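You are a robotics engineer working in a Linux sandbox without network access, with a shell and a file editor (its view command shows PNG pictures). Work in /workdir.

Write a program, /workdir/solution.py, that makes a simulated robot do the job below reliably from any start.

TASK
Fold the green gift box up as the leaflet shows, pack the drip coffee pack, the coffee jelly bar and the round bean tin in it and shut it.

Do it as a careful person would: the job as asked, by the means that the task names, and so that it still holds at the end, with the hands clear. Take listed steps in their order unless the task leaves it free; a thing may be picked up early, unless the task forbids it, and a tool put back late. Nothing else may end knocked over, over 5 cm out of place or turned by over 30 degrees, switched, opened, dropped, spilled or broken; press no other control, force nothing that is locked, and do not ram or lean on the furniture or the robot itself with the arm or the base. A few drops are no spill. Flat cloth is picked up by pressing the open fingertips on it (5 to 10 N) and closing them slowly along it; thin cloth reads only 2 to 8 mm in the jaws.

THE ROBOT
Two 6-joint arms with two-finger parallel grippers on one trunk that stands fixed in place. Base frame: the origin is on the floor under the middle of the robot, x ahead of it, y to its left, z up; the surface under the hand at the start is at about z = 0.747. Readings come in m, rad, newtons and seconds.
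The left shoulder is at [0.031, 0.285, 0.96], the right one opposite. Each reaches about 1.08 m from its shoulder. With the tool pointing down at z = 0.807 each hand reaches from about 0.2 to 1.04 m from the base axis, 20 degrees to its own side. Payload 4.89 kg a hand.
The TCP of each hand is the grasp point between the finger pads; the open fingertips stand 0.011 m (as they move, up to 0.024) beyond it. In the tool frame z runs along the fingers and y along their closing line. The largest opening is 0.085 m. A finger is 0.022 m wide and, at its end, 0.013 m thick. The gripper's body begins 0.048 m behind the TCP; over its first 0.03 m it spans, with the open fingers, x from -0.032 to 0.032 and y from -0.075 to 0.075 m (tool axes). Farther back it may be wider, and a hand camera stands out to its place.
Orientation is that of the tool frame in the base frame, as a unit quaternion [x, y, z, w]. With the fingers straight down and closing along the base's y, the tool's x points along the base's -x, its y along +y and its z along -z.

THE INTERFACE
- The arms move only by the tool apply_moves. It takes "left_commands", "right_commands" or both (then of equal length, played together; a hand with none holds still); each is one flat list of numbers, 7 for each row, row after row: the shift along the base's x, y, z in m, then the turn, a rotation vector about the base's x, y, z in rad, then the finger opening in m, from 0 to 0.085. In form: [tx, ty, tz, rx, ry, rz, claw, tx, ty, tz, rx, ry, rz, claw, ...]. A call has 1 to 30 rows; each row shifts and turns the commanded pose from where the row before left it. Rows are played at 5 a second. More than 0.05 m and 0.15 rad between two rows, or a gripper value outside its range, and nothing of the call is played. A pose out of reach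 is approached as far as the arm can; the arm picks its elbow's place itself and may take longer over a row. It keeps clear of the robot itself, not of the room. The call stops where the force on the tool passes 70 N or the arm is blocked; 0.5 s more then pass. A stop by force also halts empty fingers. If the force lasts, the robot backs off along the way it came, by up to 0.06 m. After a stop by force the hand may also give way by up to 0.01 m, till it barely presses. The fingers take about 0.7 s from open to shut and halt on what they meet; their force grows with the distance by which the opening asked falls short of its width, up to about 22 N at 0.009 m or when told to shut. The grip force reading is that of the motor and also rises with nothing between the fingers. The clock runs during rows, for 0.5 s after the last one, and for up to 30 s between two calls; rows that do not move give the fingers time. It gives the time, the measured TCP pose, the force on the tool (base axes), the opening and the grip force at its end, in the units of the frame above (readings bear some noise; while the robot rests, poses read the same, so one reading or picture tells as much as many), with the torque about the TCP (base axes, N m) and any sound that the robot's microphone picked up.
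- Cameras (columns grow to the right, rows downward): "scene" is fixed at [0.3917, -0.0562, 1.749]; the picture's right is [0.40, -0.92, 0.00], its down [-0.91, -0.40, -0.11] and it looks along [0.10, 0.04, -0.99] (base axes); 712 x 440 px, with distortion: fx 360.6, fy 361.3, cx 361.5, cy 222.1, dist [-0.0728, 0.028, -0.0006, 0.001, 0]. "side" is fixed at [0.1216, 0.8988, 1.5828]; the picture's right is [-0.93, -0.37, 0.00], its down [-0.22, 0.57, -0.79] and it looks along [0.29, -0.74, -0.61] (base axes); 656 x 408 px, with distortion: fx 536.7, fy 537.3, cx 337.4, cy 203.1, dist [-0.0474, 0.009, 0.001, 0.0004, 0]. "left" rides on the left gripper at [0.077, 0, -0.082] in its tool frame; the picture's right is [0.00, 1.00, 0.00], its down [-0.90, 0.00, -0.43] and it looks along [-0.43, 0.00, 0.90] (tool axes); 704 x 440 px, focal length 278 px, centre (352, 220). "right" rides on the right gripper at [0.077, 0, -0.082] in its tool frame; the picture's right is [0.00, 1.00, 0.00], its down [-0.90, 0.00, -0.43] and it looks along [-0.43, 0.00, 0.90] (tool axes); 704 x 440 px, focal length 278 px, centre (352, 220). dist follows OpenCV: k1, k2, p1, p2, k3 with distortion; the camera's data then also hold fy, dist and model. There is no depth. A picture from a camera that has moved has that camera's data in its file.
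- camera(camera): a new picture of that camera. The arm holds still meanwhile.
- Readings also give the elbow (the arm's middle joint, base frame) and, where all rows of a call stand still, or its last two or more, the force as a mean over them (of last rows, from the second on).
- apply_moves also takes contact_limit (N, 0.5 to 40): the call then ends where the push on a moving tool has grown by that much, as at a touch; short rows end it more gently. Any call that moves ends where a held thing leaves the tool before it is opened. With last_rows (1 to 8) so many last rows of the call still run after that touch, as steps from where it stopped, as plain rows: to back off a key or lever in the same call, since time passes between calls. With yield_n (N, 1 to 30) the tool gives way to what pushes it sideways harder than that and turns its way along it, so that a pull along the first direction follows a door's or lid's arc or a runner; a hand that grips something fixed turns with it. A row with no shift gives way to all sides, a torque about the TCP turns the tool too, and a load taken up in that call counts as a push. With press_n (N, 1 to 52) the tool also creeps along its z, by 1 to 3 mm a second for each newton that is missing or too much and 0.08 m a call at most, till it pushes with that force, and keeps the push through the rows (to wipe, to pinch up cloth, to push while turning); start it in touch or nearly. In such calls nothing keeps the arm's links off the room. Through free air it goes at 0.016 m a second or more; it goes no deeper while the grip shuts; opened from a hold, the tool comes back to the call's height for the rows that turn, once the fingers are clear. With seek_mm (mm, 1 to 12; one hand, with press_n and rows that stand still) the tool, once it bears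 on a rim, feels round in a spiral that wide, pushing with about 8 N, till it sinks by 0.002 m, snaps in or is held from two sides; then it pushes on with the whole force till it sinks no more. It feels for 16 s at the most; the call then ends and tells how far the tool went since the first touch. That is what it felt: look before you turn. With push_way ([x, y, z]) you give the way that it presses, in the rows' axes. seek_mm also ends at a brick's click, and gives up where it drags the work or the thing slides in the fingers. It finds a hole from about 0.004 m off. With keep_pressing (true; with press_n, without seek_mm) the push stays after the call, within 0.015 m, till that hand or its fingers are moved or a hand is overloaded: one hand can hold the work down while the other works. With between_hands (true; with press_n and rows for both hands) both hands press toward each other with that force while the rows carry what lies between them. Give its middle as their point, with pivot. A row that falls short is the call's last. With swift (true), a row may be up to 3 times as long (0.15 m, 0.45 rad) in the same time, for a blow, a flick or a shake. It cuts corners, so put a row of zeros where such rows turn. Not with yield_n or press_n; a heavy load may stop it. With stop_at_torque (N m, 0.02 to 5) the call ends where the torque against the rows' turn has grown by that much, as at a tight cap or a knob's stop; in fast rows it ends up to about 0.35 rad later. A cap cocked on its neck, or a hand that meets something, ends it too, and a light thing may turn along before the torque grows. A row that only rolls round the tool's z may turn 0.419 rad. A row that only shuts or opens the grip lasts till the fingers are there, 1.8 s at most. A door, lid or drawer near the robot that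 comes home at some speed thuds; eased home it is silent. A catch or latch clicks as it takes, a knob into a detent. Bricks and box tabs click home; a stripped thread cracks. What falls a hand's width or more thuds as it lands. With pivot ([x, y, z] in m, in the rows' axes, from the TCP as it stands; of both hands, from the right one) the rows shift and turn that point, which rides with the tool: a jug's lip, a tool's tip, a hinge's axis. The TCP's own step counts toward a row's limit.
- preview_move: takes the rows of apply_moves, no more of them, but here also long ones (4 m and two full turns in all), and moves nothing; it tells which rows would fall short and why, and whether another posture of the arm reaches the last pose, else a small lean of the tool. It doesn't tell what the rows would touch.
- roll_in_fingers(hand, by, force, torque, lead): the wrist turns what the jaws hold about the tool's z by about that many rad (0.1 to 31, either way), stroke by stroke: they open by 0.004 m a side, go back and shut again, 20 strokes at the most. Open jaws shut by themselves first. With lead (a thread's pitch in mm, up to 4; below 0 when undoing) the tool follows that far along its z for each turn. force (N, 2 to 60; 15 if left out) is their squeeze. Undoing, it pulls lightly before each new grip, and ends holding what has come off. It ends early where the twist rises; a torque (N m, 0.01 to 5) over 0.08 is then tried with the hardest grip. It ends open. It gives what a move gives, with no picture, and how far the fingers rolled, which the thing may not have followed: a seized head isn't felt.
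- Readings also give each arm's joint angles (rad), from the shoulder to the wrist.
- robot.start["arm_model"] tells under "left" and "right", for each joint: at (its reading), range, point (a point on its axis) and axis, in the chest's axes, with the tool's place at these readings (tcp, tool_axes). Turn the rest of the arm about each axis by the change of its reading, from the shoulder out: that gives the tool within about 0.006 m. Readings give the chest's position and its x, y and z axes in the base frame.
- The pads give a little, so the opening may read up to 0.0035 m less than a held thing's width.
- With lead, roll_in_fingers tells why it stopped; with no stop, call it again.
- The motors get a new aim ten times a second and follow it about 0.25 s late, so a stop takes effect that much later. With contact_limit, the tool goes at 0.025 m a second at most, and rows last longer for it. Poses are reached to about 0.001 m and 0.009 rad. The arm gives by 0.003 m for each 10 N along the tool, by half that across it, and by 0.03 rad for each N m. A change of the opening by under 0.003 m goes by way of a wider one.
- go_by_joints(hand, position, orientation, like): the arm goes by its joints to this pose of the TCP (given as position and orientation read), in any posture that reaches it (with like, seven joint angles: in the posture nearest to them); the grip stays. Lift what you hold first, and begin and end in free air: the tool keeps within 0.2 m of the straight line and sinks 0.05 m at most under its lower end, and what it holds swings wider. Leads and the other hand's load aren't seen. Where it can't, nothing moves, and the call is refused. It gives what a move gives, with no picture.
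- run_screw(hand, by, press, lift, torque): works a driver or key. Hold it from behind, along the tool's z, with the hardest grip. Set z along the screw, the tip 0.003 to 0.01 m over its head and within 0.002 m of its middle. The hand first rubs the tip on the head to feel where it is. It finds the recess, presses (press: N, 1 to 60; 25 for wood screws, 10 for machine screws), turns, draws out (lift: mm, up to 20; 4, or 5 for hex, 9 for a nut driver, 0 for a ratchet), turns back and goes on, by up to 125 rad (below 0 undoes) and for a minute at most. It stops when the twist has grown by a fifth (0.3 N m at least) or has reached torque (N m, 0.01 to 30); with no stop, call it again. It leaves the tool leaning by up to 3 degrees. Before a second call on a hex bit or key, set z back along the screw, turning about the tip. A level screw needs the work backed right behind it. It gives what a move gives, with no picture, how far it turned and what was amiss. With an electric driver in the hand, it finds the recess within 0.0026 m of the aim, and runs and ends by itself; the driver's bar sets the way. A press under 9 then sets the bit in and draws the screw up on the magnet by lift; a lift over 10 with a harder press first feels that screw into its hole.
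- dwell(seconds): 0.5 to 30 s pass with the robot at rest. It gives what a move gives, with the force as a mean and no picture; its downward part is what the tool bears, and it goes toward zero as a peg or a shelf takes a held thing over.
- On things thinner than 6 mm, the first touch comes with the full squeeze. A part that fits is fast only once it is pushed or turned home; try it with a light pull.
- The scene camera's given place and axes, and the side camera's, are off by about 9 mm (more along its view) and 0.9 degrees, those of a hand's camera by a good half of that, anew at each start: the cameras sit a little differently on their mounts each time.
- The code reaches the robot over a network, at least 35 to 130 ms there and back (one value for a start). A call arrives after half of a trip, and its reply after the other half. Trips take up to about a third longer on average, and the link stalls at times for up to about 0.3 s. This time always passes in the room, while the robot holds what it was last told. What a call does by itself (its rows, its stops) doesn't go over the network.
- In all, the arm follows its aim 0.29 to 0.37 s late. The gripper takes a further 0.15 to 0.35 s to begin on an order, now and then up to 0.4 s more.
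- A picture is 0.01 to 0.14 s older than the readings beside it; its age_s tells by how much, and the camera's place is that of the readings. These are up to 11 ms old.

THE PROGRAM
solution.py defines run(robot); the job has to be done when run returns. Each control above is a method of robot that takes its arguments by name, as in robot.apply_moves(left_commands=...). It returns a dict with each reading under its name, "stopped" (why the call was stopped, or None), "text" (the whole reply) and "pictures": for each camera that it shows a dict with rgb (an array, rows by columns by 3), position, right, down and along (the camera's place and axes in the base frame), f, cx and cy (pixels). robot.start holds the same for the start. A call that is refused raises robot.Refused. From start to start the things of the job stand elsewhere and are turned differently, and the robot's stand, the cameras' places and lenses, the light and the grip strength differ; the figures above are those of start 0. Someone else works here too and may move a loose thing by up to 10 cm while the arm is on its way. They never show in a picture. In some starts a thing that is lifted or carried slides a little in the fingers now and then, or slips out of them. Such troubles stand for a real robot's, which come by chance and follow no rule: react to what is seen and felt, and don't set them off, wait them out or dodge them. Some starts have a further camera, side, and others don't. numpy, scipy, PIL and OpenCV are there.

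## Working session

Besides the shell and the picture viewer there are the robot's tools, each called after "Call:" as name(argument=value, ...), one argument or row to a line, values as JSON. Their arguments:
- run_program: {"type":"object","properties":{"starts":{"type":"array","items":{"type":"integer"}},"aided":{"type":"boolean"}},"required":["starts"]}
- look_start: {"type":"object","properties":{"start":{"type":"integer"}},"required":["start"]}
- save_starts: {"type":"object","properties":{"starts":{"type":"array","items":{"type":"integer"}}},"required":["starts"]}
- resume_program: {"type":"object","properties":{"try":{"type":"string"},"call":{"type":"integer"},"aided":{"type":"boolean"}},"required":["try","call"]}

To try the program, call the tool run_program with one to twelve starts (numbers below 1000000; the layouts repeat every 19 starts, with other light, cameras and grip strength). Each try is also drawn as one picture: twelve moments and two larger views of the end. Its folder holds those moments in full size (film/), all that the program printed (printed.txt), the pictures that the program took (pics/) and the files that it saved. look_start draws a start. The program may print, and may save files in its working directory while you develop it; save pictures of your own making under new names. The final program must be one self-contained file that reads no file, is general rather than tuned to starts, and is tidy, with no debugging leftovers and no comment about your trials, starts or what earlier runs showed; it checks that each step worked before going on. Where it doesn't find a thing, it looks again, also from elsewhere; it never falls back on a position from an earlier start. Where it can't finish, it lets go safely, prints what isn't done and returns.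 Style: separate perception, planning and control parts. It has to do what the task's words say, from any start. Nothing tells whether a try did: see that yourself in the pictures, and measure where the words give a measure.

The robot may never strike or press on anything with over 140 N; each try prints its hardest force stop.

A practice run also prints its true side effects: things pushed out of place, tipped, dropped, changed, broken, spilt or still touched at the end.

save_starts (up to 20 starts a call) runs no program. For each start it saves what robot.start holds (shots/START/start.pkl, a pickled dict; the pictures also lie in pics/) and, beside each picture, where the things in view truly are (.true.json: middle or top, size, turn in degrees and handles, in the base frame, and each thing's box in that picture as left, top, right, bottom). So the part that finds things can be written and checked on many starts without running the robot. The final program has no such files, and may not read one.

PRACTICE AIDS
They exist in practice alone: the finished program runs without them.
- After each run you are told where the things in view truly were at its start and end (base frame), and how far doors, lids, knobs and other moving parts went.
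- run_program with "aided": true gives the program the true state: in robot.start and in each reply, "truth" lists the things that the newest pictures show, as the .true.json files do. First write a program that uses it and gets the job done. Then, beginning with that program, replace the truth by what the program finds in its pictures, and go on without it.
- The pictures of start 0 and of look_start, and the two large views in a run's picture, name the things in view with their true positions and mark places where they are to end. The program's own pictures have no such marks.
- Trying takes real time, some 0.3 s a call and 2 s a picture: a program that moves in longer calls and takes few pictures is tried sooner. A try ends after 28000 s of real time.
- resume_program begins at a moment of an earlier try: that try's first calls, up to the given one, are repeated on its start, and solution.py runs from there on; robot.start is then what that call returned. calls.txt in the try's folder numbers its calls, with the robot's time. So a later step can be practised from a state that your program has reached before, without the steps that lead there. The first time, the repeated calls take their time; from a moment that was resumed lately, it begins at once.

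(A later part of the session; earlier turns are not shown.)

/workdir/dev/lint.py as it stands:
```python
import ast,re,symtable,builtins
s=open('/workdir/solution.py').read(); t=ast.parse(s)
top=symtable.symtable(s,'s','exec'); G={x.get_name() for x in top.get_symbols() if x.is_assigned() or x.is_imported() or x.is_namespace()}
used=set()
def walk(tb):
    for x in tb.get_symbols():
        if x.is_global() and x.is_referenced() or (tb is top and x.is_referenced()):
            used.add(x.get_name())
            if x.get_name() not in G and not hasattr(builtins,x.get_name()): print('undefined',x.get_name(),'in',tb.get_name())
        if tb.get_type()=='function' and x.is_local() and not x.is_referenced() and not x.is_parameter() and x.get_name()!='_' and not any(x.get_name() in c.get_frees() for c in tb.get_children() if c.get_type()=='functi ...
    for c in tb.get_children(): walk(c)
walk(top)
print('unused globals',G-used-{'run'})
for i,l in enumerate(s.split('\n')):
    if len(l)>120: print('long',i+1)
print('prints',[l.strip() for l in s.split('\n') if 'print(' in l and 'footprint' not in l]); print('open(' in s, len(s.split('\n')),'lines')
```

```bash
cd /workdir; ls; wc -l src/*.py; cat dev/build.sh
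```

```text
__pycache__
dev
log.txt
pics
runs
shots
solution.py
src
start0
   97 src/00_head.py
  165 src/10_model.py
  350 src/20_vision.py
  333 src/30_plan.py
  110 src/40_control.py
  590 src/50_job.py
   13 src/60_run.py
 1658 total
#!/bin/bash
# build.sh final | build.sh "stop=3,tries=2" | build.sh "stop=9" RUN STEP
cd /workdir; cat src/*.py > solution.py
[ "$1" = final ] && exit 0
X=""
if [ -n "$2" ]; then f=$(ls -d /workdir/runs/$2*/ | head -1)state$3.pkl; c=$(python3 -c "import pickle;print(pickle.load(open('$f','rb'))['call'])"); X="state='$f',call=$c,"; echo "resume $(basename $(dirname $f)) call $c"; fi
printf "\n\nCFG=dict($X$1)\n" >> solution.py; cat dev/tail.py >> solution.py
```

```bash
cd /workdir; cat src/50_job.py
```

```text
# ======================================================================================
# The job
# ======================================================================================

PINCHED = 0.0008                        # an opening over this has card between the fingers
LID_PARTS = ("back", "lid", "tuck", "left wing", "right wing")


def strip_parts(hand):
    return tuple(f"{hand} {part}" for part in ("outer", "bridge", "inner"))


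def distance(one, other):
    return float(np.hypot(one.x - other.x, one.y - other.y))


def check(condition, trouble):
    if not condition:
        raise Mishap(trouble)


class Job:
    """The steps of the job. Each checks its own result and raises Mishap if it is not there."""

    def __init__(self, robot):
        self.arms, self.eyes = Arms(robot), Eyes(robot)
        self.box = self.layout = None
        self.holder = None              # the hand that pinches the front wall
        self.carrier = None             # the hand that carries a good
        self.load = None                # that good, where it lay
        self.clicks_before = {}         # side -> the clicks heard before its wall was first rolled over

    def steps(self):
        """What each step is to do, its action, and the folds that it may change."""
        ears = {hand: (f"{hand} front ear", f"{hand} back ear", "back") for hand in HANDS}
        return [
            ("find the blank", self.survey, ()),
            ("move the goods out of the way", self.clear_table, ()),
            ("raise the front wall", self.raise_front, ("front",)),
            ("slide the blank into place", self.place_blank, ("front",)),
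            ("fold the front and back walls", self.fold_walls, ("front", "back")),
            *[(f"fold the {hand} ears in", partial(self.fold_ears, hand), ears[hand]) for hand in ("right", "left")],
            *[(f"raise the {hand} wall", partial(self.raise_side, hand), strip_parts(hand)) for hand in HANDS],
            *[(f"roll the {hand} wall over", partial(self.roll_side, hand), strip_parts(hand)) for hand in HANDS],
            ("slide the box into place", self.place_box, ()),
            *[(f"pack the {kind.name}", partial(self.pack, kind), ()) for kind in GOODS],
            ("fold the lid's wings and tuck flap", self.fold_flaps, LID_PARTS),
            ("shut the lid", self.shut_lid, LID_PARTS),
        ]

    def attempt(self, action, folds, tries=4):
        for tried in range(tries):
            try:
                if tried:
                    self.withdraw()
                if tried and self.layout is not None:
                    self.look(*folds)
                return action()
            except Mishap as mishap:
                print(f"Trouble: {mishap}.")
        raise Mishap("it failed at every try")

    # ---- Looking, and getting about

    def park(self, *hands):
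        self.arms.move({hand: lookout(self.box, hand) for hand in hands or HANDS})

    def free_hands(self):
        return [hand for hand in HANDS if self.arms.aim[hand].tip[2] > TABLE + 0.22 and hand != self.carrier]

    def expect(self, folds):
        self.box = self.box.changed(folds)

    def look(self, *unsure):
        """Finds the box anew; if the pictures do not settle it, from other places too. Returns the views."""
        views = []
        for elsewhere in (None, (0.16, -0.05, 0.33), (0.3, 0.05, 0.36)):
            if elsewhere and self.free_hands():
                self.arms.move({hand: lookout(self.box, hand, *elsewhere) for hand in self.free_hands()})
            views = self.eyes.views() + views[:3]
            for view in views[:3]:
                view.keep_to(self.layout.backdrop)
            for far in (False, True):
                box, agreement, doubt = fit_box(views, self.box, unsure, far)
                if agreement > 0.55 and doubt < 0.002:
                    self.box = box
                    return views
        raise Mishap("the box was not seen as it should be")

    def close_in(self, plan):
        """Takes the hands to the poses that `plan` gives for the box, and follows the box if it has been moved."""
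        for _ in range(4):
            known = self.box
            self.arms.move(plan(known))
            self.look()
            if distance(known, self.box) < 0.007 and abs(known.yaw - self.box.yaw) < 3:
                self.box = known
                return
            self.arms.move({hand: self.arms.aim[hand].shifted(0.08 * Z) for hand in plan(known)})
        raise Mishap("the box does not stay where it is")

    def withdraw(self):
        """Lets go of everything, a carried good where it came from, and takes both hands up and clear.
        A move that fails does not keep the next from being tried."""
        arms = self.arms
        for hand in HANDS:
            if hand == self.carrier and arms.width(hand) > 0.01:
                with suppress(Mishap):
                    back = good_grip(self.load, hand, HIGH, arms.aim[hand].heading)
                    arms.go(hand, [arms.at_level(hand, back.tip[2]), back, back.shifted((LOW - HIGH) * Z)])
                    arms.shift(hand, -(LOW + 0.001) * Z, contact_limit=4)
            if arms.aim[hand].tip[2] < TABLE + 0.22:
                with suppress(Mishap):
                    if arms.width(hand) > PINCHED:
                        arms.grip(hand, min(WIDE, arms.width(hand) + 0.015))
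                    arms.lift_off(hand, arms.aim[hand].rot.apply(-0.06 * Z))
                with suppress(Mishap):
                    arms.go(hand, within_reach(hand, arms.at_level(hand, max(TABLE + 0.25, arms.aim[hand].tip[2]))))
        self.holder = self.carrier = None
        if self.box is not None:
            self.park()

    def hold_front(self, hand, wall, **style):
        """Pinches the front wall and brings it to an angle; `style` goes to front_grip."""
        arms = self.arms
        if self.holder != hand:
            self.let_front_go()
            angle, width = max(70, self.box.value("front")), 0.04 if self.box.value("front") > 70 else 0.06
            self.close_in(lambda box: {hand: [front_grip(box, hand, angle, 0, width, **{**style, "height": height})
                                              for height in (0.16, 0.1)]})
            arms.go(hand, front_grip(self.box, hand, angle, 0, width, **style), speed=0.1)
            arms.grip(hand, 0.0)
            self.holder = hand
        arms.go(hand, front_grip(self.box, hand, wall, **style), speed=0.1)
        self.check_hold()
        self.expect({"front": wall})
        self.look()

    def check_hold(self):
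        check(self.arms.width(self.holder) > PINCHED, "the front wall is not between the fingers")

    def let_front_go(self):
        if self.holder is not None:
            hand, self.holder = self.holder, None
            self.arms.grip(hand, 0.04)
            self.arms.shift(hand, self.arms.aim[hand].rot.apply(-0.07 * Z))
            self.arms.shift(hand, 0.08 * Z)
            self.park(hand)

    # ---- The table

    def survey(self):
        """Finds the blank, and from views of it all round learns the cameras' errors and the free table."""
        blank = find_blank(self.eyes.first_views()) if self.box is None else None
        for place in (Placed(0.6, 0.0), Placed(0.45, 0.15), Placed(0.7, -0.1)):
            if blank is None:
                self.arms.move({hand: lookout(place, hand, 0.3, height=0.33) for hand in HANDS})
                blank = find_blank(self.eyes.views())
        check(blank is not None, "the blank was not seen")
        self.box, middle, views = blank, Placed(*blank.point(0.05, 0, 0)[:2]), []
        for hand in HANDS:
            for heading in (65, -65):
                self.arms.move({hand: lookout(middle, hand, 0.03, 0, 0.24, heading * SIDE[hand]),
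                                OTHER[hand]: lookout(middle, OTHER[hand], 0.33, -0.03, 0.3)}, spin=42)
                views += self.eyes.views(hand, *([OTHER[hand]] if heading > 0 else []))
        self.park()
        views += self.eyes.views(*self.eyes.mounts)
        blank = self.eyes.calibrate(views)
        check(blank is not None, "the views of the blank do not agree")
        self.box, self.layout = blank, Layout(find_table(views, blank), blank)

    def find(self, *kinds):
        """The goods of these kinds, sought from ever other places until all are seen."""
        found = {}
        for elsewhere in (None, (0.42, 0, 0.3), (0.3, 0.15, 0.3), (0.12, -0.1, 0.33)):
            if elsewhere:
                self.arms.move({hand: lookout(self.box, hand, *elsewhere) for hand in self.free_hands()})
            views = self.eyes.views()
            found = {kind: found.get(kind) or find_good(views, kind, self.layout.table) for kind in kinds}
            if all(found.values()):
                return list(found.values())
        raise Mishap("not seen: " + ", ".join(kind.name for kind, good in found.items() if good is None))

    def pick(self, good):
        """Picks a good up after a last look from close by, and returns the hand that has it."""
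        arms, kind = self.arms, good.kind
        hand, height, heading = "left" if good.y > self.box.y else "right", 0.15, 0.0
        for _ in range(6):
            arms.go(hand, good_grip(good, hand, height, heading, WIDE))
            heading = arms.aim[hand].heading
            known, good = good, find_good(self.eyes.views(hand), kind, around(good, 0.16))
            check(good is not None, f"the {kind.name} is not where it was")
            check(has_room(good, self.box, 0.07), f"the {kind.name} lies too near the box")
            if height < 0.1 and distance(known, good) < 0.005:
                break
            if height < 0.1:
                arms.go(hand, good_grip(known, hand, 0.15, heading, WIDE))
            height = 0.05 if distance(known, good) < 0.03 and height > 0.1 else 0.15
        else:
            raise Mishap(f"the {kind.name} does not stay where it is")
        width = kind.width + 0.02
        arms.go(hand, good_grip(good, hand, 0.025, heading, width), rest=1)
        touched = arms.go(hand, good_grip(good, hand, 0, heading, width), contact_limit=6)
        check(not touched, f"the fingers met something beside the {kind.name}")
        arms.grip(hand, 0.0)
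        self.check_grip(hand, kind)
        self.carrier, self.load = hand, good
        self.carry(good_grip(good, hand, LOW, heading))
        return hand

    def check_grip(self, hand, kind):
        check(abs(self.arms.width(hand) - kind.width) < 0.005, f"the {kind.name} is not in the fingers")

    def carry(self, path):
        self.arms.go(self.carrier, path, speed=0.18, carrying=True)
        self.check_grip(self.carrier, self.load.kind)

    def put_down(self, place, slack, level=0.0):
        """Lowers the carried good to a level above the table, opens by `slack` and rises. It may touch down
        early if it has slid in the fingers."""
        arms, hand = self.arms, self.carrier
        arms.go(hand, good_grip(place, hand, level - 0.001), contact_limit=4, carrying=True)
        above = arms.measured(hand).tip[2] - good_grip(place, hand).tip[2]
        check(above < 0.03, f"the {place.kind.name} does not go down")
        self.carrier = None
        arms.grip(hand, place.kind.width + slack)
        arms.go(hand, good_grip(place, hand, 0.04, width=place.kind.width + slack), speed=0.1)
        arms.go(hand, good_grip(place, hand, 0.12, width=place.kind.width + slack))

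    def clear_table(self):
        """Parks the goods that lie where the blank or the fingers will pass."""
        for _ in range(6):
            goods, zone = self.find(*GOODS), self.layout.keep_clear(self.box)
            in_the_way = [good for good in goods if (footprint(good, 0.005) & zone).any()]
            if not in_the_way:
                return
            good = max(in_the_way, key=lambda good: distance(good, self.box))
            place = self.layout.parking_place(good, [other for other in goods if other is not good], zone)
            check(place is not None, f"there is no room for the {good.kind.name}")
            self.carry(good_grip(place, self.pick(good), LOW))
            self.put_down(place, 0.02)
            self.park()
            self.look()
        raise Mishap("the goods are still in the way")

    # ---- The front and the back wall

    def raise_front(self):
        """Lifts the flat wall by its edge, then pushes it up from below; the other hand holds the floor."""
        if self.box.value("front") > 40:
            return
        arms = self.arms
        hand = "left" if sin(self.box.yaw) < 0.1 else "right"
        other, v = OTHER[hand], LIFT_V * SIDE[hand] * (1 if cos(self.box.yaw) > 0 else -1)
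        self.close_in(lambda box: {hand: edge_finger(box, v, -0.135, 0.08),
                                   other: floor_hold(box, other, v).shifted(0.08 * Z)})
        for _ in range(5):
            arms.hold_down(other, floor_hold(self.box, other, v), 13)
            if self.box.value("front") >= 13:
                break
            # A first small lift leaves the edge a little above the table, where the finger's face can carry it.
            top, rests_at = (0.02, 3) if self.box.value("front") < 2 else (0.042, 22)
            arms.go(hand, edge_finger(self.box, v, -FRONT_U - 0.005, 0.012))
            arms.go(hand, edge_finger(self.box, v, -FRONT_U - 0.005, -0.004), speed=0.03, rest=1)
            arms.go(hand, edge_ramp(self.box, v, top), speed=0.03)
            arms.wait(4)
            arms.go(hand, edge_finger(self.box, v, -0.135, 0.06))
            arms.lift_off(other, 0.015 * Z)
            self.box = self.box.moved(0.007, 0).changed({"front": rests_at})
            self.look("front")
        else:
            raise Mishap("the front wall's edge did not come up")
        arms.go(hand, wall_push(self.box, v), speed=0.1)
        arms.wait(3)
        arms.shift(hand, self.box.way(-0.03, 0, 0.06))
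        arms.lift_off(other)
        arms.move({side: arms.aim[side].shifted(0.1 * Z) for side in HANDS})
        self.park()
        self.expect({"front": 52})
        self.look("front")
        check(self.box.value("front") > 40, "the front wall did not stay up")

    def place_blank(self):
        """Slides and turns the blank by its front wall to where both hands can work on it."""
        goal = self.layout.folding_place(self.box)
        route = self.layout.route(self.box, goal)
        hand = "left" if np.mean([stop.point(-FLOOR_U, 0, 0)[1] for stop in route]) > goal.y else "right"
        span = route[-1].yaw - route[0].yaw
        roll = min((-90, 90), key=lambda roll: abs(wrap(self.box.yaw - SIDE[hand] * roll) + span / 2))
        self.arms.go(OTHER[hand], lookout(goal, OTHER[hand], 0.33))
        self.hold_front(hand, 90, out=0, roll=roll)
        self.slide(self.layout.route(self.box, goal))
        self.expect({"front": 55})
        self.look("front")
        check(distance(self.box, goal) < 0.03 and abs(self.box.yaw) < 5, "the blank did not arrive")

    def slide(self, route):
        """Takes the box by its pinched front wall through these places, and lets go."""
        grip = self.arms.aim[self.holder]
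        self.arms.go(self.holder, [carried(grip, self.box, stop) for stop in route], speed=0.08, spin=25)
        self.box = replace(self.box, x=route[-1].x, y=route[-1].y, yaw=wrap(route[-1].yaw))
        self.let_front_go()
        self.park()

    def fold_walls(self):
        """Sets both creases by folding them far past upright and waiting, since the card springs back. The back
        crease is folded by carrying the floor over it while the lid is held flat."""
        arms, hand, other = self.arms, "right", "left"
        self.hold_front(hand, 90)
        if self.box.value("back") < 50:
            arms.go(other, lid_hold(self.box, other).shifted(0.13 * Z))
            arms.hold_down(other, lid_hold(self.box, other), 15)
            flip = floor_flip(self.box, hand)
            arms.go(hand, flip, speed=0.15)
            arms.wait(9)
            arms.go(hand, flip[:6:-1], speed=0.15)
            arms.lift_off(other)
            arms.shift(other, vec(0, 0.15, 0.12))
            self.park(other)
            arms.go(hand, flip[6::-1], speed=0.15)
            self.check_hold()
            self.expect({"back": 60})
            self.look("back")
        overfold = [front_grip(self.box, hand, wall) for wall in (90, 105, 120, 136.5)]
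        arms.go(hand, overfold, speed=0.1)
        arms.wait(9)
        arms.go(hand, overfold[::-1], speed=0.1)
        self.let_front_go()
        self.expect({"front": 80})
        self.look("front", "back")
        check(self.box.value("front") > 70 and self.box.value("back") > 48, "the walls did not stay up")

    # ---- The side walls

    def fold_ears(self, hand):
        arms, s = self.arms, SIDE[hand]
        self.hold_front(OTHER[hand], 80)
        ears = {wall: f"{hand} {wall} ear" for wall in ("front", "back")}
        arms.go(hand, self.box.hand((-0.05, s * 0.22, 0.2), DOWN))
        for wall, ear in ears.items():
            if self.box.value(ear) < 65:
                sweep, way = ear_sweep(self.box, hand, wall), self.box.way
                arms.go(hand, [sweep[0].shifted(way(0, s * 0.07, 0.09)), sweep[0].shifted(way(0, s * 0.045, 0.015)),
                               sweep[0]])
                arms.go(hand, sweep[1:], speed=0.1)
                arms.wait(7)
                arms.go(hand, [sweep[-2], sweep[-3], sweep[-3].shifted(way(0, s * 0.02, 0.005)),
                               sweep[-3].shifted(way(-0.02, s * 0.06, 0.07))])
                self.expect({ear: 80})
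        arms.shift(hand, 0.08 * Z)
        self.park(hand)
        self.look(*ears.values(), "back")
        check(all(self.box.value(ear) >= 65 for ear in ears.values()), f"the {hand} ears did not stay in")

    def raise_side(self, hand):
        """Tips the box a little to get a finger under the side strip, and folds that upright."""
        arms, other, s = self.arms, OTHER[hand], SIDE[hand]
        self.hold_front(other, 80)
        box, level = self.box, arms.aim[other]

        def arc(*stops):
            return [strip_finger(box, hand, *stop) for stop in stops]

        arms.go(hand, arc((0.2, 35), (0.16, 7)))
        arms.go(other, level.turned(turn(box.way(1, 0, 0), s * 8), box.point(0, -s * FLOOR_V, 0)), speed=0.1)
        arms.go(hand, arc((0.14, 8), (0.12, 10)), speed=0.1)
        arms.go(other, level, speed=0.1)
        # The finger keeps near the strip's free end until that is steeper than the hand, or it jams on a knuckle.
        rise = arc((0.11, 15), (0.107, 25), (0.104, 42), (0.09, 58), (0.07, 70), (0.054, 79), (0.047, 91, 38))
        arms.go(hand, rise, speed=0.1)
        arms.wait(5)
        arms.go(hand, rise[-2:1:-1] + arc((0.14, 20), (0.2, 35)))
        self.park(hand)
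        self.expect({f"{hand} outer": 48})
        self.look(f"{hand} outer")
        check(self.box.value(f"{hand} outer") > 35, f"the {hand} wall did not stay up")

    def square_walls(self, hand):
        """With the front wall pinched upright, draws the back wall upright by its ear and keeps both ears down."""
        arms, box = self.arms, self.box
        arms.go(hand, [box.hand((-0.02, SIDE[hand] * 0.17, 0.22), DOWN, 0.068),
                       *[ear_press(box, hand, u, z) for u, z in ((0, 0.2), (0.02, 0.1), (0.033, 0.078))]])
        arms.go(hand, ear_press(box, hand, 0.033, 0.069), speed=0.05)
        arms.press(hand, 4)
        for _ in range(3):
            arms.shift(hand, box.way(-0.012, 0, 0), speed=0.02, rest=3, press_n=5, push_way=[0, 0, -1])
        arms.press(hand, 12, keep=True, rest=8)
        pressed_to = arms.measured(hand).tip[2] - ear_press(box, hand, 0, EAR_TOP).tip[2]
        check(-0.006 < pressed_to < 0.003, f"the {hand} ears are not held down")
        self.expect({"back": 86})

    def roll_side(self, hand):
        """Rolls a side strip over the ears and presses its tabs home. The ears pass under it only while the front
        and the back wall stand upright, which the other hand sees to until one side is locked."""
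        arms, other = self.arms, OTHER[hand]
        locked = self.box.value(f"{other} inner") > 70
        self.hold_front("left" if locked else hand, 89)
        if not locked:
            self.square_walls(other)
            self.let_front_go()
        clicks, box = self.clicks_before.setdefault(hand, arms.clicks), self.box

        def path(*stops):
            return [roll_finger(box, hand, *stop) for stop in stops]

        arms.go(hand, path((0.24, 0.14), (0.21, 0.075)))
        arms.go(hand, path((0.18, 0.078), (0.145, 0.102), (0.11, 0.115), (0.085, 0.112), (0.065, 0.098), (0.055, 0.08),
                           (0.055, 0.06)), speed=0.08)
        arms.go(hand, path((0.058, 0.045, 0.036), (0.064, 0.03, 0.029)), speed=0.05)
        for stop in path((0.072, 0.018, 0.02), (0.080, 0.014, 0.012), (0.084, 0.014, 0.008), (0.0865, 0.014, 0.003)):
            arms.go(hand, stop, speed=0.03, rest=3)
        check(arms.width(hand) < 0.011, f"the {hand} inner wall did not come flat")
        arms.go(hand, path((0.074, 0.014, 0.03)), rest=2)
        arms.go(hand, path((0.074, 0.09, 0.03), (0.09, 0.11, 0.03)))
        arms.go(hand, rim_press(box, hand, 0.09), rest=2)
        arms.go(hand, rim_press(box, hand, 0.072), speed=0.05)
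        for force in (8, 16, 25):
            if force == 8 or arms.clicks < clicks + 2:
                arms.press(hand, force)
        arms.lift_off(hand)
        if not locked:
            arms.lift_off(other, 0.05 * Z)
            arms.shift(other, box.way(-0.03, SIDE[other] * 0.03, 0.06))
        self.let_front_go()
        self.park()
        self.expect(dict.fromkeys((*strip_parts(hand), f"{hand} front ear", f"{hand} back ear"), 90))
        check(arms.clicks >= clicks + 2, f"the {hand} tabs did not click home")
        self.look("back")

    def place_box(self):
        goal = self.layout.packing_place(self.box)
        if distance(self.box, goal) > 0.015 or abs(self.box.yaw) > 8:
            self.move_box(goal)

    def move_box(self, goal):
        """Slides the folded box by the top of its front wall, above any goods in it."""
        self.hold_front("left", 89, height=0.042)
        self.slide([goal])
        self.look()
        check(distance(self.box, goal) < 0.02, "the box did not arrive")

    # ---- Packing and shutting

    def pack(self, kind):
        """Sets a good down in the box where the fingers have room, and slides it toward its place."""
        hand, v, (start, end), pushes = "left", 0.0, SLOTS[kind], 0
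        for _ in range(5):
            good = self.find_inside(kind, hand, v)
            if good is None:
                hand, v = self.bring(kind), start
            elif pushes < 2 and not is_in_place(good, self.box):
                self.push(good, hand)
                v, pushes = end, pushes + 1
            else:
                return self.park(hand)
        raise Mishap(f"the {kind.name} is not in the box")

    def find_inside(self, kind, hand, v):
        """The good of this kind in the box, or None."""
        self.arms.go(hand, over_box(self.box, v), rest=1)
        views = [view for view in self.look() if view.name == hand]
        good = find_good(views, kind, around(self.box, FLOOR_V), 0.12)
        return good if good is not None and is_in_box(good, self.box) else None

    def bring(self, kind):
        """Takes a good from the table into the box, and returns the hand that did it."""
        self.park()
        good, = self.find(kind)
        if not has_room(good, self.box):
            self.move_box(away_from(good, self.box))
            good, = self.find(kind)
        hand = self.pick(good)
        self.carry(way_to_box(self.arms.aim[hand], hand, self.box, kind))
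        self.look()
        slot = in_box(self.box, kind, SLOTS[kind][0])
        self.carry([good_grip(slot, hand, height) for height in (HIGH, 0.075)])
        self.put_down(slot, 0.005, BETWEEN if kind is TIN else 2 * HALF_CARD)
        return hand

    def push(self, good, hand):
        arms, kind, end = self.arms, good.kind, SLOTS[good.kind][1]
        pusher, behind = partial(good_pusher, self.box, kind), -0.004 * np.sign(end)
        start = self.box.local(good.centre)[1] + behind
        arms.go(hand, [pusher(start, 0.08), pusher(start, 0.015)], speed=0.15, rest=1)
        if arms.go(hand, pusher(start), contact_limit=5):
            arms.go(hand, pusher(start, HIGH))
            return
        arms.go(hand, [pusher(end), pusher(end), pusher(end + behind), pusher(end + behind, 0.02)], speed=0.04)
        arms.go(hand, pusher(end + behind, HIGH))

    def fold_flaps(self):
        if lid_angle(self.box) < 15:
            self.place_box()
        if self.box.value("tuck") < 45:
            self.fold_wings()
        else:
            self.clamp_lid()
        self.fold_tuck()

    def fold_wings(self):
        """Folds both wings in and leads them between the side walls, where they stay. Ends with the lid clamped."""
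        arms = self.arms
        wings = {hand: self.box.value(f"{hand} wing") for hand in HANDS}
        wings = {hand: 93 if wing > FOLDED else wing for hand, wing in wings.items()}
        self.close_in(lambda box: {hand: way_to_wing(box, hand, wings[hand]) for hand in HANDS})
        box = self.box

        def both(stops, **how):
            arms.move({hand: [wing_fork(state, hand, wings[hand] if wing is None else wing, width)
                              for state, wing, width in stops] for hand in HANDS}, **how)

        def leave(hand):
            fork = partial(wing_fork, with_lid(box, AJAR - 1), hand, 93, 0.03)
            arms.go(hand, fork(aside=0.001), rest=2)
            arms.go(hand, fork(aside=0.008), speed=0.05)
            arms.go(hand, [fork(0.04, 0.008), fork(0.055, 0.09)], speed=0.12)

        both([(box, None, 0.04)], speed=0.1)
        if lid_angle(box) > 15 and min(wings.values()) < FOLDED:
            both([(box, None, 0.0)], rest=3)
            both([(with_lid(box, shut), None, 0.0) for shut in np.linspace(lid_angle(box), 0, 6)], speed=0.08)
            box = with_lid(box, 0)
        both([(box, None, 0.005)], rest=3)
        inward = [wing for wing in (20, 40, 60, 80, 100, 94) if wing > min(wings.values())]
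        both([(box, wing, 0.005) for wing in inward], speed=0.1, spin=34)
        both([(box, 94, 0.0)], rest=3)
        check(all(arms.width(hand) > PINCHED for hand in HANDS), "a wing is not between the fingers")
        if lid_angle(box) < 40:
            both([(with_lid(box, shut), 93, 0.0) for shut in np.linspace(lid_angle(box), 59, 7)[1:]], speed=0.08)
            arms.wait(8)
            box = with_lid(box, 59)
        both([(with_lid(box, shut), 93, 0.0) for shut in np.linspace(lid_angle(box), AJAR - 1, 4)[1:]], speed=0.08)
        leave("left")
        self.box = with_lid(box, AJAR, **{"left wing": 87, "right wing": 93})
        self.look()
        self.box = with_lid(self.box, AJAR)
        self.clamp_lid()
        leave("right")
        self.expect({"right wing": 87})
        self.look("right wing")
        check(self.box.value("right wing") > FOLDED, "the right wing is outside its wall")

    def clamp_lid(self):
        """The left hand holds the lid still, leaving room for the tuck flap's swing."""
        arms, clamp = self.arms, partial(lid_clamp, self.box, "left")
        arms.go("left", [clamp(0.13), clamp(0.06)])
        arms.go("left", clamp(0), speed=0.06)
        arms.grip("left", WING_DEPTH - 0.008)
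        self.check_clamp()

    def check_clamp(self):
        check(self.arms.width("left") > WING_DEPTH - 0.006, "the lid and its left wing are not between the fingers")

    def fold_tuck(self):
        """Folds the tuck flap far enough to set its crease. The finger stays on it when the lid is let go."""
        arms, box, start = self.arms, with_lid(self.box, AJAR), self.box.value("tuck")
        arms.go("right", [tuck_finger(box, "right", start, gap=0.04).shifted(box.way(0, -0.13, 0.02)),
                          tuck_finger(box, "right", start, gap=0.03)])
        arms.go("right", [tuck_finger(box, "right", tuck, back=25 if tuck > 100 else 20)
                          for tuck in (start, 10, 30, 50, 70, 90, 110, 125, 135) if tuck >= start], speed=0.08)
        arms.wait(7)
        arms.go("right", [tuck_finger(box, "right", tuck, 0.037) for tuck in (115, 95)], speed=0.08)
        self.check_clamp()
        arms.grip("left", 0.072)
        arms.shift("left", arms.aim["left"].rot.apply(-0.12 * Z), speed=0.1)
        self.park("left")
        self.box = with_lid(box, 37, tuck=97)
        self.look()

    def shut_lid(self):
        """Swings the tuck flap's edge in behind the front wall and, without letting go, presses the lid down.
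        Only a flap that is inside keeps the lid from springing up again."""
        arms, hand = self.arms, "right"
        path = lid_closing(self.box, hand)
        if hand in self.free_hands():
            astride = path[0].opened(WIDE)
            arms.go(hand, [astride.shifted(astride.rot.apply(-away * Z)) for away in (0.08, 0.03)])
            arms.go(hand, astride, speed=0.05)
            arms.grip(hand, path[0].width)
        arms.go(hand, path, speed=0.04, spin=15)
        arms.wait(8)
        arms.shift(hand, 0.08 * Z)
        self.park()
        arms.wait(3)
        self.box = with_lid(self.box, 90, **dict.fromkeys(LID_PARTS[2:], 88))
        self.look("lid", "tuck", "left wing", "right wing")
        check(min(lid_angle(self.box), self.box.value("tuck")) > 77, "the lid is not shut with its tuck flap inside")
        check(all(self.box.value(f"{side} wing") > FOLDED for side in HANDS), "a wing is outside its wall")
```

```bash
cd /workdir; dev/build.sh final; python3 dev/lint.py | head -20; cp solution.py dev/final_061.py; rm -rf dev/src_061; cp -r src dev/src_061; for s in 190 201 205 208 212 215 218 222 223 226; do echo -n "$s:$((s%19)) "; done; cat src/60_run.py
```

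```text
unused local first in outline_samples
unused local trial in misfit
unused local trial_mounts in misfit
unused local length in edge_ramp
unused local beside in way_to_box
unused local i in rows
unused local rest_of_rows in move
unused local ears in steps
unused local place in survey
unused local views in find
unused local grip in slide
unused globals set()
prints ['print(f"Trouble: {mishap}.")', 'print(f"Could not {what}: {mishap}.")', 'print("Not done: " + "; ".join(what for what, _, _ in steps[done:]) + ".")', 'print("The box is folded, packed and shut.")']
False 1659 lines
190:0 201:11 205:15 208:18 212:3 215:6 218:9 222:13 223:14 226:17 def run(robot):
    job = Job(robot)
    steps = job.steps()
    for done, (what, action, folds) in enumerate(steps):
        try:
            job.attempt(action, folds)
        except Mishap as mishap:
            with suppress(Mishap):
                job.withdraw()
            print(f"Could not {what}: {mishap}.")
            print("Not done: " + "; ".join(what for what, _, _ in steps[done:]) + ".")
            return
    print("The box is folded, packed and shut.")
```

Call:
run_program(
  starts=[190,201,205,208,212,215,218,222,223,226],
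)

```text
start 190: the program ran to its end; ended at 790 s after 512 calls; force stops 0; side effects: none; picture: runs/061_start190/film.png
truly, at the start (base frame, m): green gift box middle [0.391, -0.059, 0.748], turned -87.0 degrees; drip coffee pack middle [0.584, 0.166, 0.758], turned -165.0 degrees; green gift box inside top [0.395, -0.058, 0.749], turned -87.0 degrees; coffee jelly bar middle [0.552, 0.256, 0.757], turned 16.0 degrees; round bean tin middle [0.524, -0.28, 0.758], turned -25.0 degrees; green gift box right lid wing middle [0.573, -0.155, 0.748], turned to 0.0 degrees (shut 90.0, open 0.0); green gift box right back ear middle [0.484, -0.167, 0.748], turned to 0.0 degrees (shut 90.0, open 0.0); green gift box right inner wall middle [0.402, -0.249, 0.748], turned to 0.0 degrees (shut 90.0, open 0.0); green gift box right wall top middle [0.4, -0.216, 0.748], turned to 0.0 degrees (shut 90.0, open 0.0); green gift box left lid wing middle [0.561, 0.058, 0.748], turned to 0.0 degrees (shut 90.0, open 0.0); leaflet middle [0.759, -0.46, 0.88], turned -90.0 degrees; green gift box left back ear middle [0.471, 0.059, 0.748], turned to 0.0 degrees (shut 90.0, open 0.0); green gift box right outer wall middle [0.398, -0.181, 0.748], turned to -0.0 degrees (shut 90.0, open 0.0); green gift box left inner wall middle [0.38, 0.132, 0.748], turned to 0.0 degrees (shut 90.0, open 0.0); green gift box left wall top middle [0.382, 0.098, 0.748], turned to 0.0 degrees (shut 90.0, open 0.0); green gift box left outer wall middle [0.384, 0.064, 0.748], turned to -0.0 degrees (shut 90.0, open 0.0)
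truly, at the end (base frame, m): green gift box middle [0.596, 0.023, 0.748], turned -93.0 degrees; drip coffee pack middle [0.598, 0.077, 0.76], turned 177.0 degrees; green gift box inside top [0.6, 0.023, 0.749], turned -93.0 degrees; coffee jelly bar middle [0.593, -0.034, 0.759], turned -4.0 degrees; round bean tin middle [0.599, 0.014, 0.76], turned -29.0 degrees; green gift box right wall top middle [0.592, -0.065, 0.812], turned to 88.5 degrees (shut 90.0, open 0.0); green gift box left wall top middle [0.601, 0.112, 0.812], turned to 88.3 degrees (shut 90.0, open 0.0); green gift box right lid wing middle [0.593, -0.06, 0.789], turned to 89.0 degrees (shut 90.0, open 0.0); green gift box left lid wing middle [0.601, 0.106, 0.789], turned to 89.0 degrees (shut 90.0, open 0.0); green gift box right outer wall middle [0.592, -0.068, 0.78], turned to 89.6 degrees (shut 90.0, open 0.0); green gift box left outer wall middle [0.601, 0.114, 0.78], turned to 89.6 degrees (shut 90.0, open 0.0); green gift box right inner wall middle [0.592, -0.063, 0.781], turned to 90.9 degrees (shut 90.0, open 0.0); green gift box right back ear middle [0.624, -0.067, 0.779], turned to 89.5 degrees (shut 90.0, open 0.0); green gift box left inner wall middle [0.6, 0.109, 0.781], turned to 91.0 degrees (shut 90.0, open 0.0); green gift box right front ear middle [0.561, -0.064, 0.778], turned to 89.5 degrees (shut 90.0, open 0.0); green gift box left front ear middle [0.569, 0.113, 0.778], turned to 89.5 degrees (shut 90.0, open 0.0)
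truly, parts that move: green gift box right lid wing turns from 90 (shut) to 0 (open) degrees: 0 at the start, -9.1 to 93.3 on the way, 89 at the end; green gift box right back ear turns from 90 (shut) to 0 (open) degrees: 0 at the start, 0 to 140.4 on the way, 89.5 at the end; green gift box right inner wall turns from 90 (shut) to 0 (open) degrees: 0 at the start, 0 to 95.6 on the way, 90.9 at the end; green gift box right wall top turns from 90 (shut) to 0 (open) degrees: 0 at the start, 0 to 101.9 on the way, 88.5 at the end; green gift box left lid wing turns from 90 (shut) to 0 (open) degrees: 0 at the start, 0 to 94.2 on the way, 89 at the end; green gift box left back ear turns from 90 (shut) to 0 (open) degrees: 0 at the start, 0 to 137.1 on the way, 89.5 at the end; green gift box right outer wall turns from 90 (shut) to 0 (open) degrees: -0 at the start, -0.5 to 90.4 on the way, 89.6 at the end; green gift box left inner wall turns from 90 (shut) to 0 (open) degrees: 0 at the start, 0 to 97.3 on the way, 91 at the end
The box is folded, packed and shut.

start 201: the program ran to its end; ended at 724 s after 448 calls; force stops 0; side effects: none; picture: runs/061_start201/film.png
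truly, at the start (base frame, m): green gift box middle [0.502, 0.049, 0.748], turned -98.0 degrees; drip coffee pack middle [0.675, 0.518, 0.758], turned 150.0 degrees; green gift box inside top [0.506, 0.048, 0.749], turned -98.0 degrees; coffee jelly bar middle [0.648, 0.374, 0.757], turned -29.0 degrees; round bean tin middle [0.498, -0.275, 0.758], turned -62.0 degrees; green gift box left inner wall middle [0.528, 0.238, 0.748], turned to 0.0 degrees (shut 90.0, open 0.0); green gift box right inner wall middle [0.476, -0.141, 0.748], turned to 0.0 degrees (shut 90.0, open 0.0); green gift box right wall top middle [0.481, -0.107, 0.748], turned to 0.0 degrees (shut 90.0, open 0.0); green gift box right back ear middle [0.572, -0.075, 0.748], turned to 0.0 degrees (shut 90.0, open 0.0); green gift box left wall top middle [0.523, 0.205, 0.748], turned to 0.0 degrees (shut 90.0, open 0.0); green gift box right outer wall middle [0.485, -0.073, 0.748], turned to -0.0 degrees (shut 90.0, open 0.0); green gift box right lid wing middle [0.662, -0.081, 0.748], turned to 0.0 degrees (shut 90.0, open 0.0); green gift box left outer wall middle [0.518, 0.171, 0.748], turned to -0.0 degrees (shut 90.0, open 0.0); green gift box right front ear middle [0.401, -0.052, 0.748], turned to -0.0 degrees (shut 90.0, open 0.0); green gift box back wall middle [0.589, 0.037, 0.748], turned to -0.0 degrees (shut 90.0, open 0.0); green gift box left back ear middle [0.603, 0.149, 0.748], turned to 0.0 degrees (shut 90.0, open 0.0)
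truly, at the end (base frame, m): green gift box middle [0.604, 0.067, 0.748], turned -93.0 degrees; green gift box inside top [0.608, 0.066, 0.749], turned -93.0 degrees; coffee jelly bar middle [0.598, 0.007, 0.759], turned -4.0 degrees; round bean tin middle [0.606, 0.059, 0.76], turned -67.0 degrees; green gift box right wall top middle [0.599, -0.022, 0.812], turned to 88.8 degrees (shut 90.0, open 0.0); green gift box left wall top middle [0.609, 0.155, 0.812], turned to 88.2 degrees (shut 90.0, open 0.0); green gift box right lid wing middle [0.6, -0.016, 0.789], turned to 89.0 degrees (shut 90.0, open 0.0); green gift box left lid wing middle [0.61, 0.149, 0.789], turned to 89.0 degrees (shut 90.0, open 0.0); green gift box right outer wall middle [0.599, -0.024, 0.78], turned to 89.6 degrees (shut 90.0, open 0.0); green gift box left outer wall middle [0.61, 0.158, 0.78], turned to 89.6 degrees (shut 90.0, open 0.0); green gift box right inner wall middle [0.6, -0.019, 0.781], turned to 90.5 degrees (shut 90.0, open 0.0); green gift box left inner wall middle [0.609, 0.152, 0.781], turned to 91.2 degrees (shut 90.0, open 0.0); green gift box right back ear middle [0.631, -0.024, 0.779], turned to 89.5 degrees (shut 90.0, open 0.0); green gift box left front ear middle [0.578, 0.157, 0.778], turned to 89.5 degrees (shut 90.0, open 0.0); green gift box left back ear middle [0.641, 0.153, 0.779], turned to 89.5 degrees (shut 90.0, open 0.0); green gift box right front ear middle [0.568, -0.02, 0.778], turned to 89.5 degrees (shut 90.0, open 0.0)
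truly, parts that move: green gift box left inner wall turns from 90 (shut) to 0 (open) degrees: 0 at the start, 0 to 92.6 on the way, 91.2 at the end; green gift box right inner wall turns from 90 (shut) to 0 (open) degrees: 0 at the start, 0 to 106.2 on the way, 90.5 at the end; green gift box right wall top turns from 90 (shut) to 0 (open) degrees: 0 at the start, -0.1 to 103.4 on the way, 88.8 at the end; green gift box right back ear turns from 90 (shut) to 0 (open) degrees: 0 at the start, 0 to 136.9 on the way, 89.5 at the end; green gift box left wall top turns from 90 (shut) to 0 (open) degrees: 0 at the start, 0 to 103.8 on the way, 88.2 at the end; green gift box right outer wall turns from 90 (shut) to 0 (open) degrees: -0 at the start, -0.4 to 90.4 on the way, 89.6 at the end; green gift box right lid wing turns from 90 (shut) to 0 (open) degrees: 0 at the start, -9.4 to 99.2 on the way, 89 at the end; green gift box left outer wall turns from 90 (shut) to 0 (open) degrees: -0 at the start, -0.5 to 91.9 on the way, 89.6 at the end
The box is folded, packed and shut.

start 205: the program ran to its end; ended at 765 s after 497 calls; force stops 0; side effects: none; picture: runs/061_start205/film.png
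truly, at the start (base frame, m): green gift box middle [0.583, 0.046, 0.748], turned -78.0 degrees; drip coffee pack middle [0.548, 0.461, 0.758], turned -125.0 degrees; green gift box inside top [0.587, 0.047, 0.749], turned -78.0 degrees; coffee jelly bar middle [0.465, 0.262, 0.757], turned -102.0 degrees; round bean tin middle [0.531, -0.242, 0.758], turned 24.0 degrees; green gift box right inner wall middle [0.622, -0.141, 0.748], turned to 0.0 degrees (shut 90.0, open 0.0); green gift box right wall top middle [0.615, -0.108, 0.748], turned to 0.0 degrees (shut 90.0, open 0.0); green gift box right outer wall middle [0.608, -0.074, 0.748], turned to -0.0 degrees (shut 90.0, open 0.0); green gift box right front ear middle [0.521, -0.082, 0.748], turned to -0.0 degrees (shut 90.0, open 0.0); green gift box left inner wall middle [0.544, 0.233, 0.748], turned to 0.0 degrees (shut 90.0, open 0.0); green gift box right back ear middle [0.691, -0.047, 0.748], turned to 0.0 degrees (shut 90.0, open 0.0); green gift box left wall top middle [0.551, 0.2, 0.748], turned to 0.0 degrees (shut 90.0, open 0.0); green gift box left outer wall middle [0.558, 0.167, 0.748], turned to -0.0 degrees (shut 90.0, open 0.0); green gift box left front ear middle [0.475, 0.14, 0.748], turned to -0.0 degrees (shut 90.0, open 0.0); green gift box right lid wing middle [0.777, -0.023, 0.748], turned to 0.0 degrees (shut 90.0, open 0.0); green gift box front wall middle [0.497, 0.028, 0.748], turned to 0.0 degrees (shut 90.0, open 0.0)
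truly, at the end (base frame, m): green gift box middle [0.598, 0.066, 0.748], turned -93.0 degrees; drip coffee pack middle [0.597, 0.116, 0.76], turned 177.0 degrees; green gift box inside top [0.602, 0.065, 0.749], turned -93.0 degrees; coffee jelly bar middle [0.595, 0.004, 0.759], turned 176.0 degrees; round bean tin middle [0.601, 0.058, 0.76], turned 24.0 degrees; green gift box left wall top middle [0.602, 0.154, 0.812], turned to 88.4 degrees (shut 90.0, open 0.0); green gift box right wall top middle [0.593, -0.023, 0.812], turned to 88.0 degrees (shut 90.0, open 0.0); green gift box left lid wing middle [0.603, 0.148, 0.788], turned to 89.0 degrees (shut 90.0, open 0.0); green gift box right lid wing middle [0.594, -0.017, 0.788], turned to 89.0 degrees (shut 90.0, open 0.0); green gift box left outer wall middle [0.602, 0.156, 0.78], turned to 89.6 degrees (shut 90.0, open 0.0); green gift box right outer wall middle [0.593, -0.025, 0.78], turned to 89.6 degrees (shut 90.0, open 0.0); green gift box left inner wall middle [0.602, 0.151, 0.781], turned to 90.9 degrees (shut 90.0, open 0.0); green gift box left front ear middle [0.571, 0.156, 0.779], turned to 89.5 degrees (shut 90.0, open 0.0); green gift box right inner wall middle [0.594, -0.02, 0.781], turned to 91.4 degrees (shut 90.0, open 0.0); green gift box right back ear middle [0.625, -0.025, 0.779], turned to 89.5 degrees (shut 90.0, open 0.0); green gift box left back ear middle [0.634, 0.153, 0.779], turned to 89.5 degrees (shut 90.0, open 0.0)
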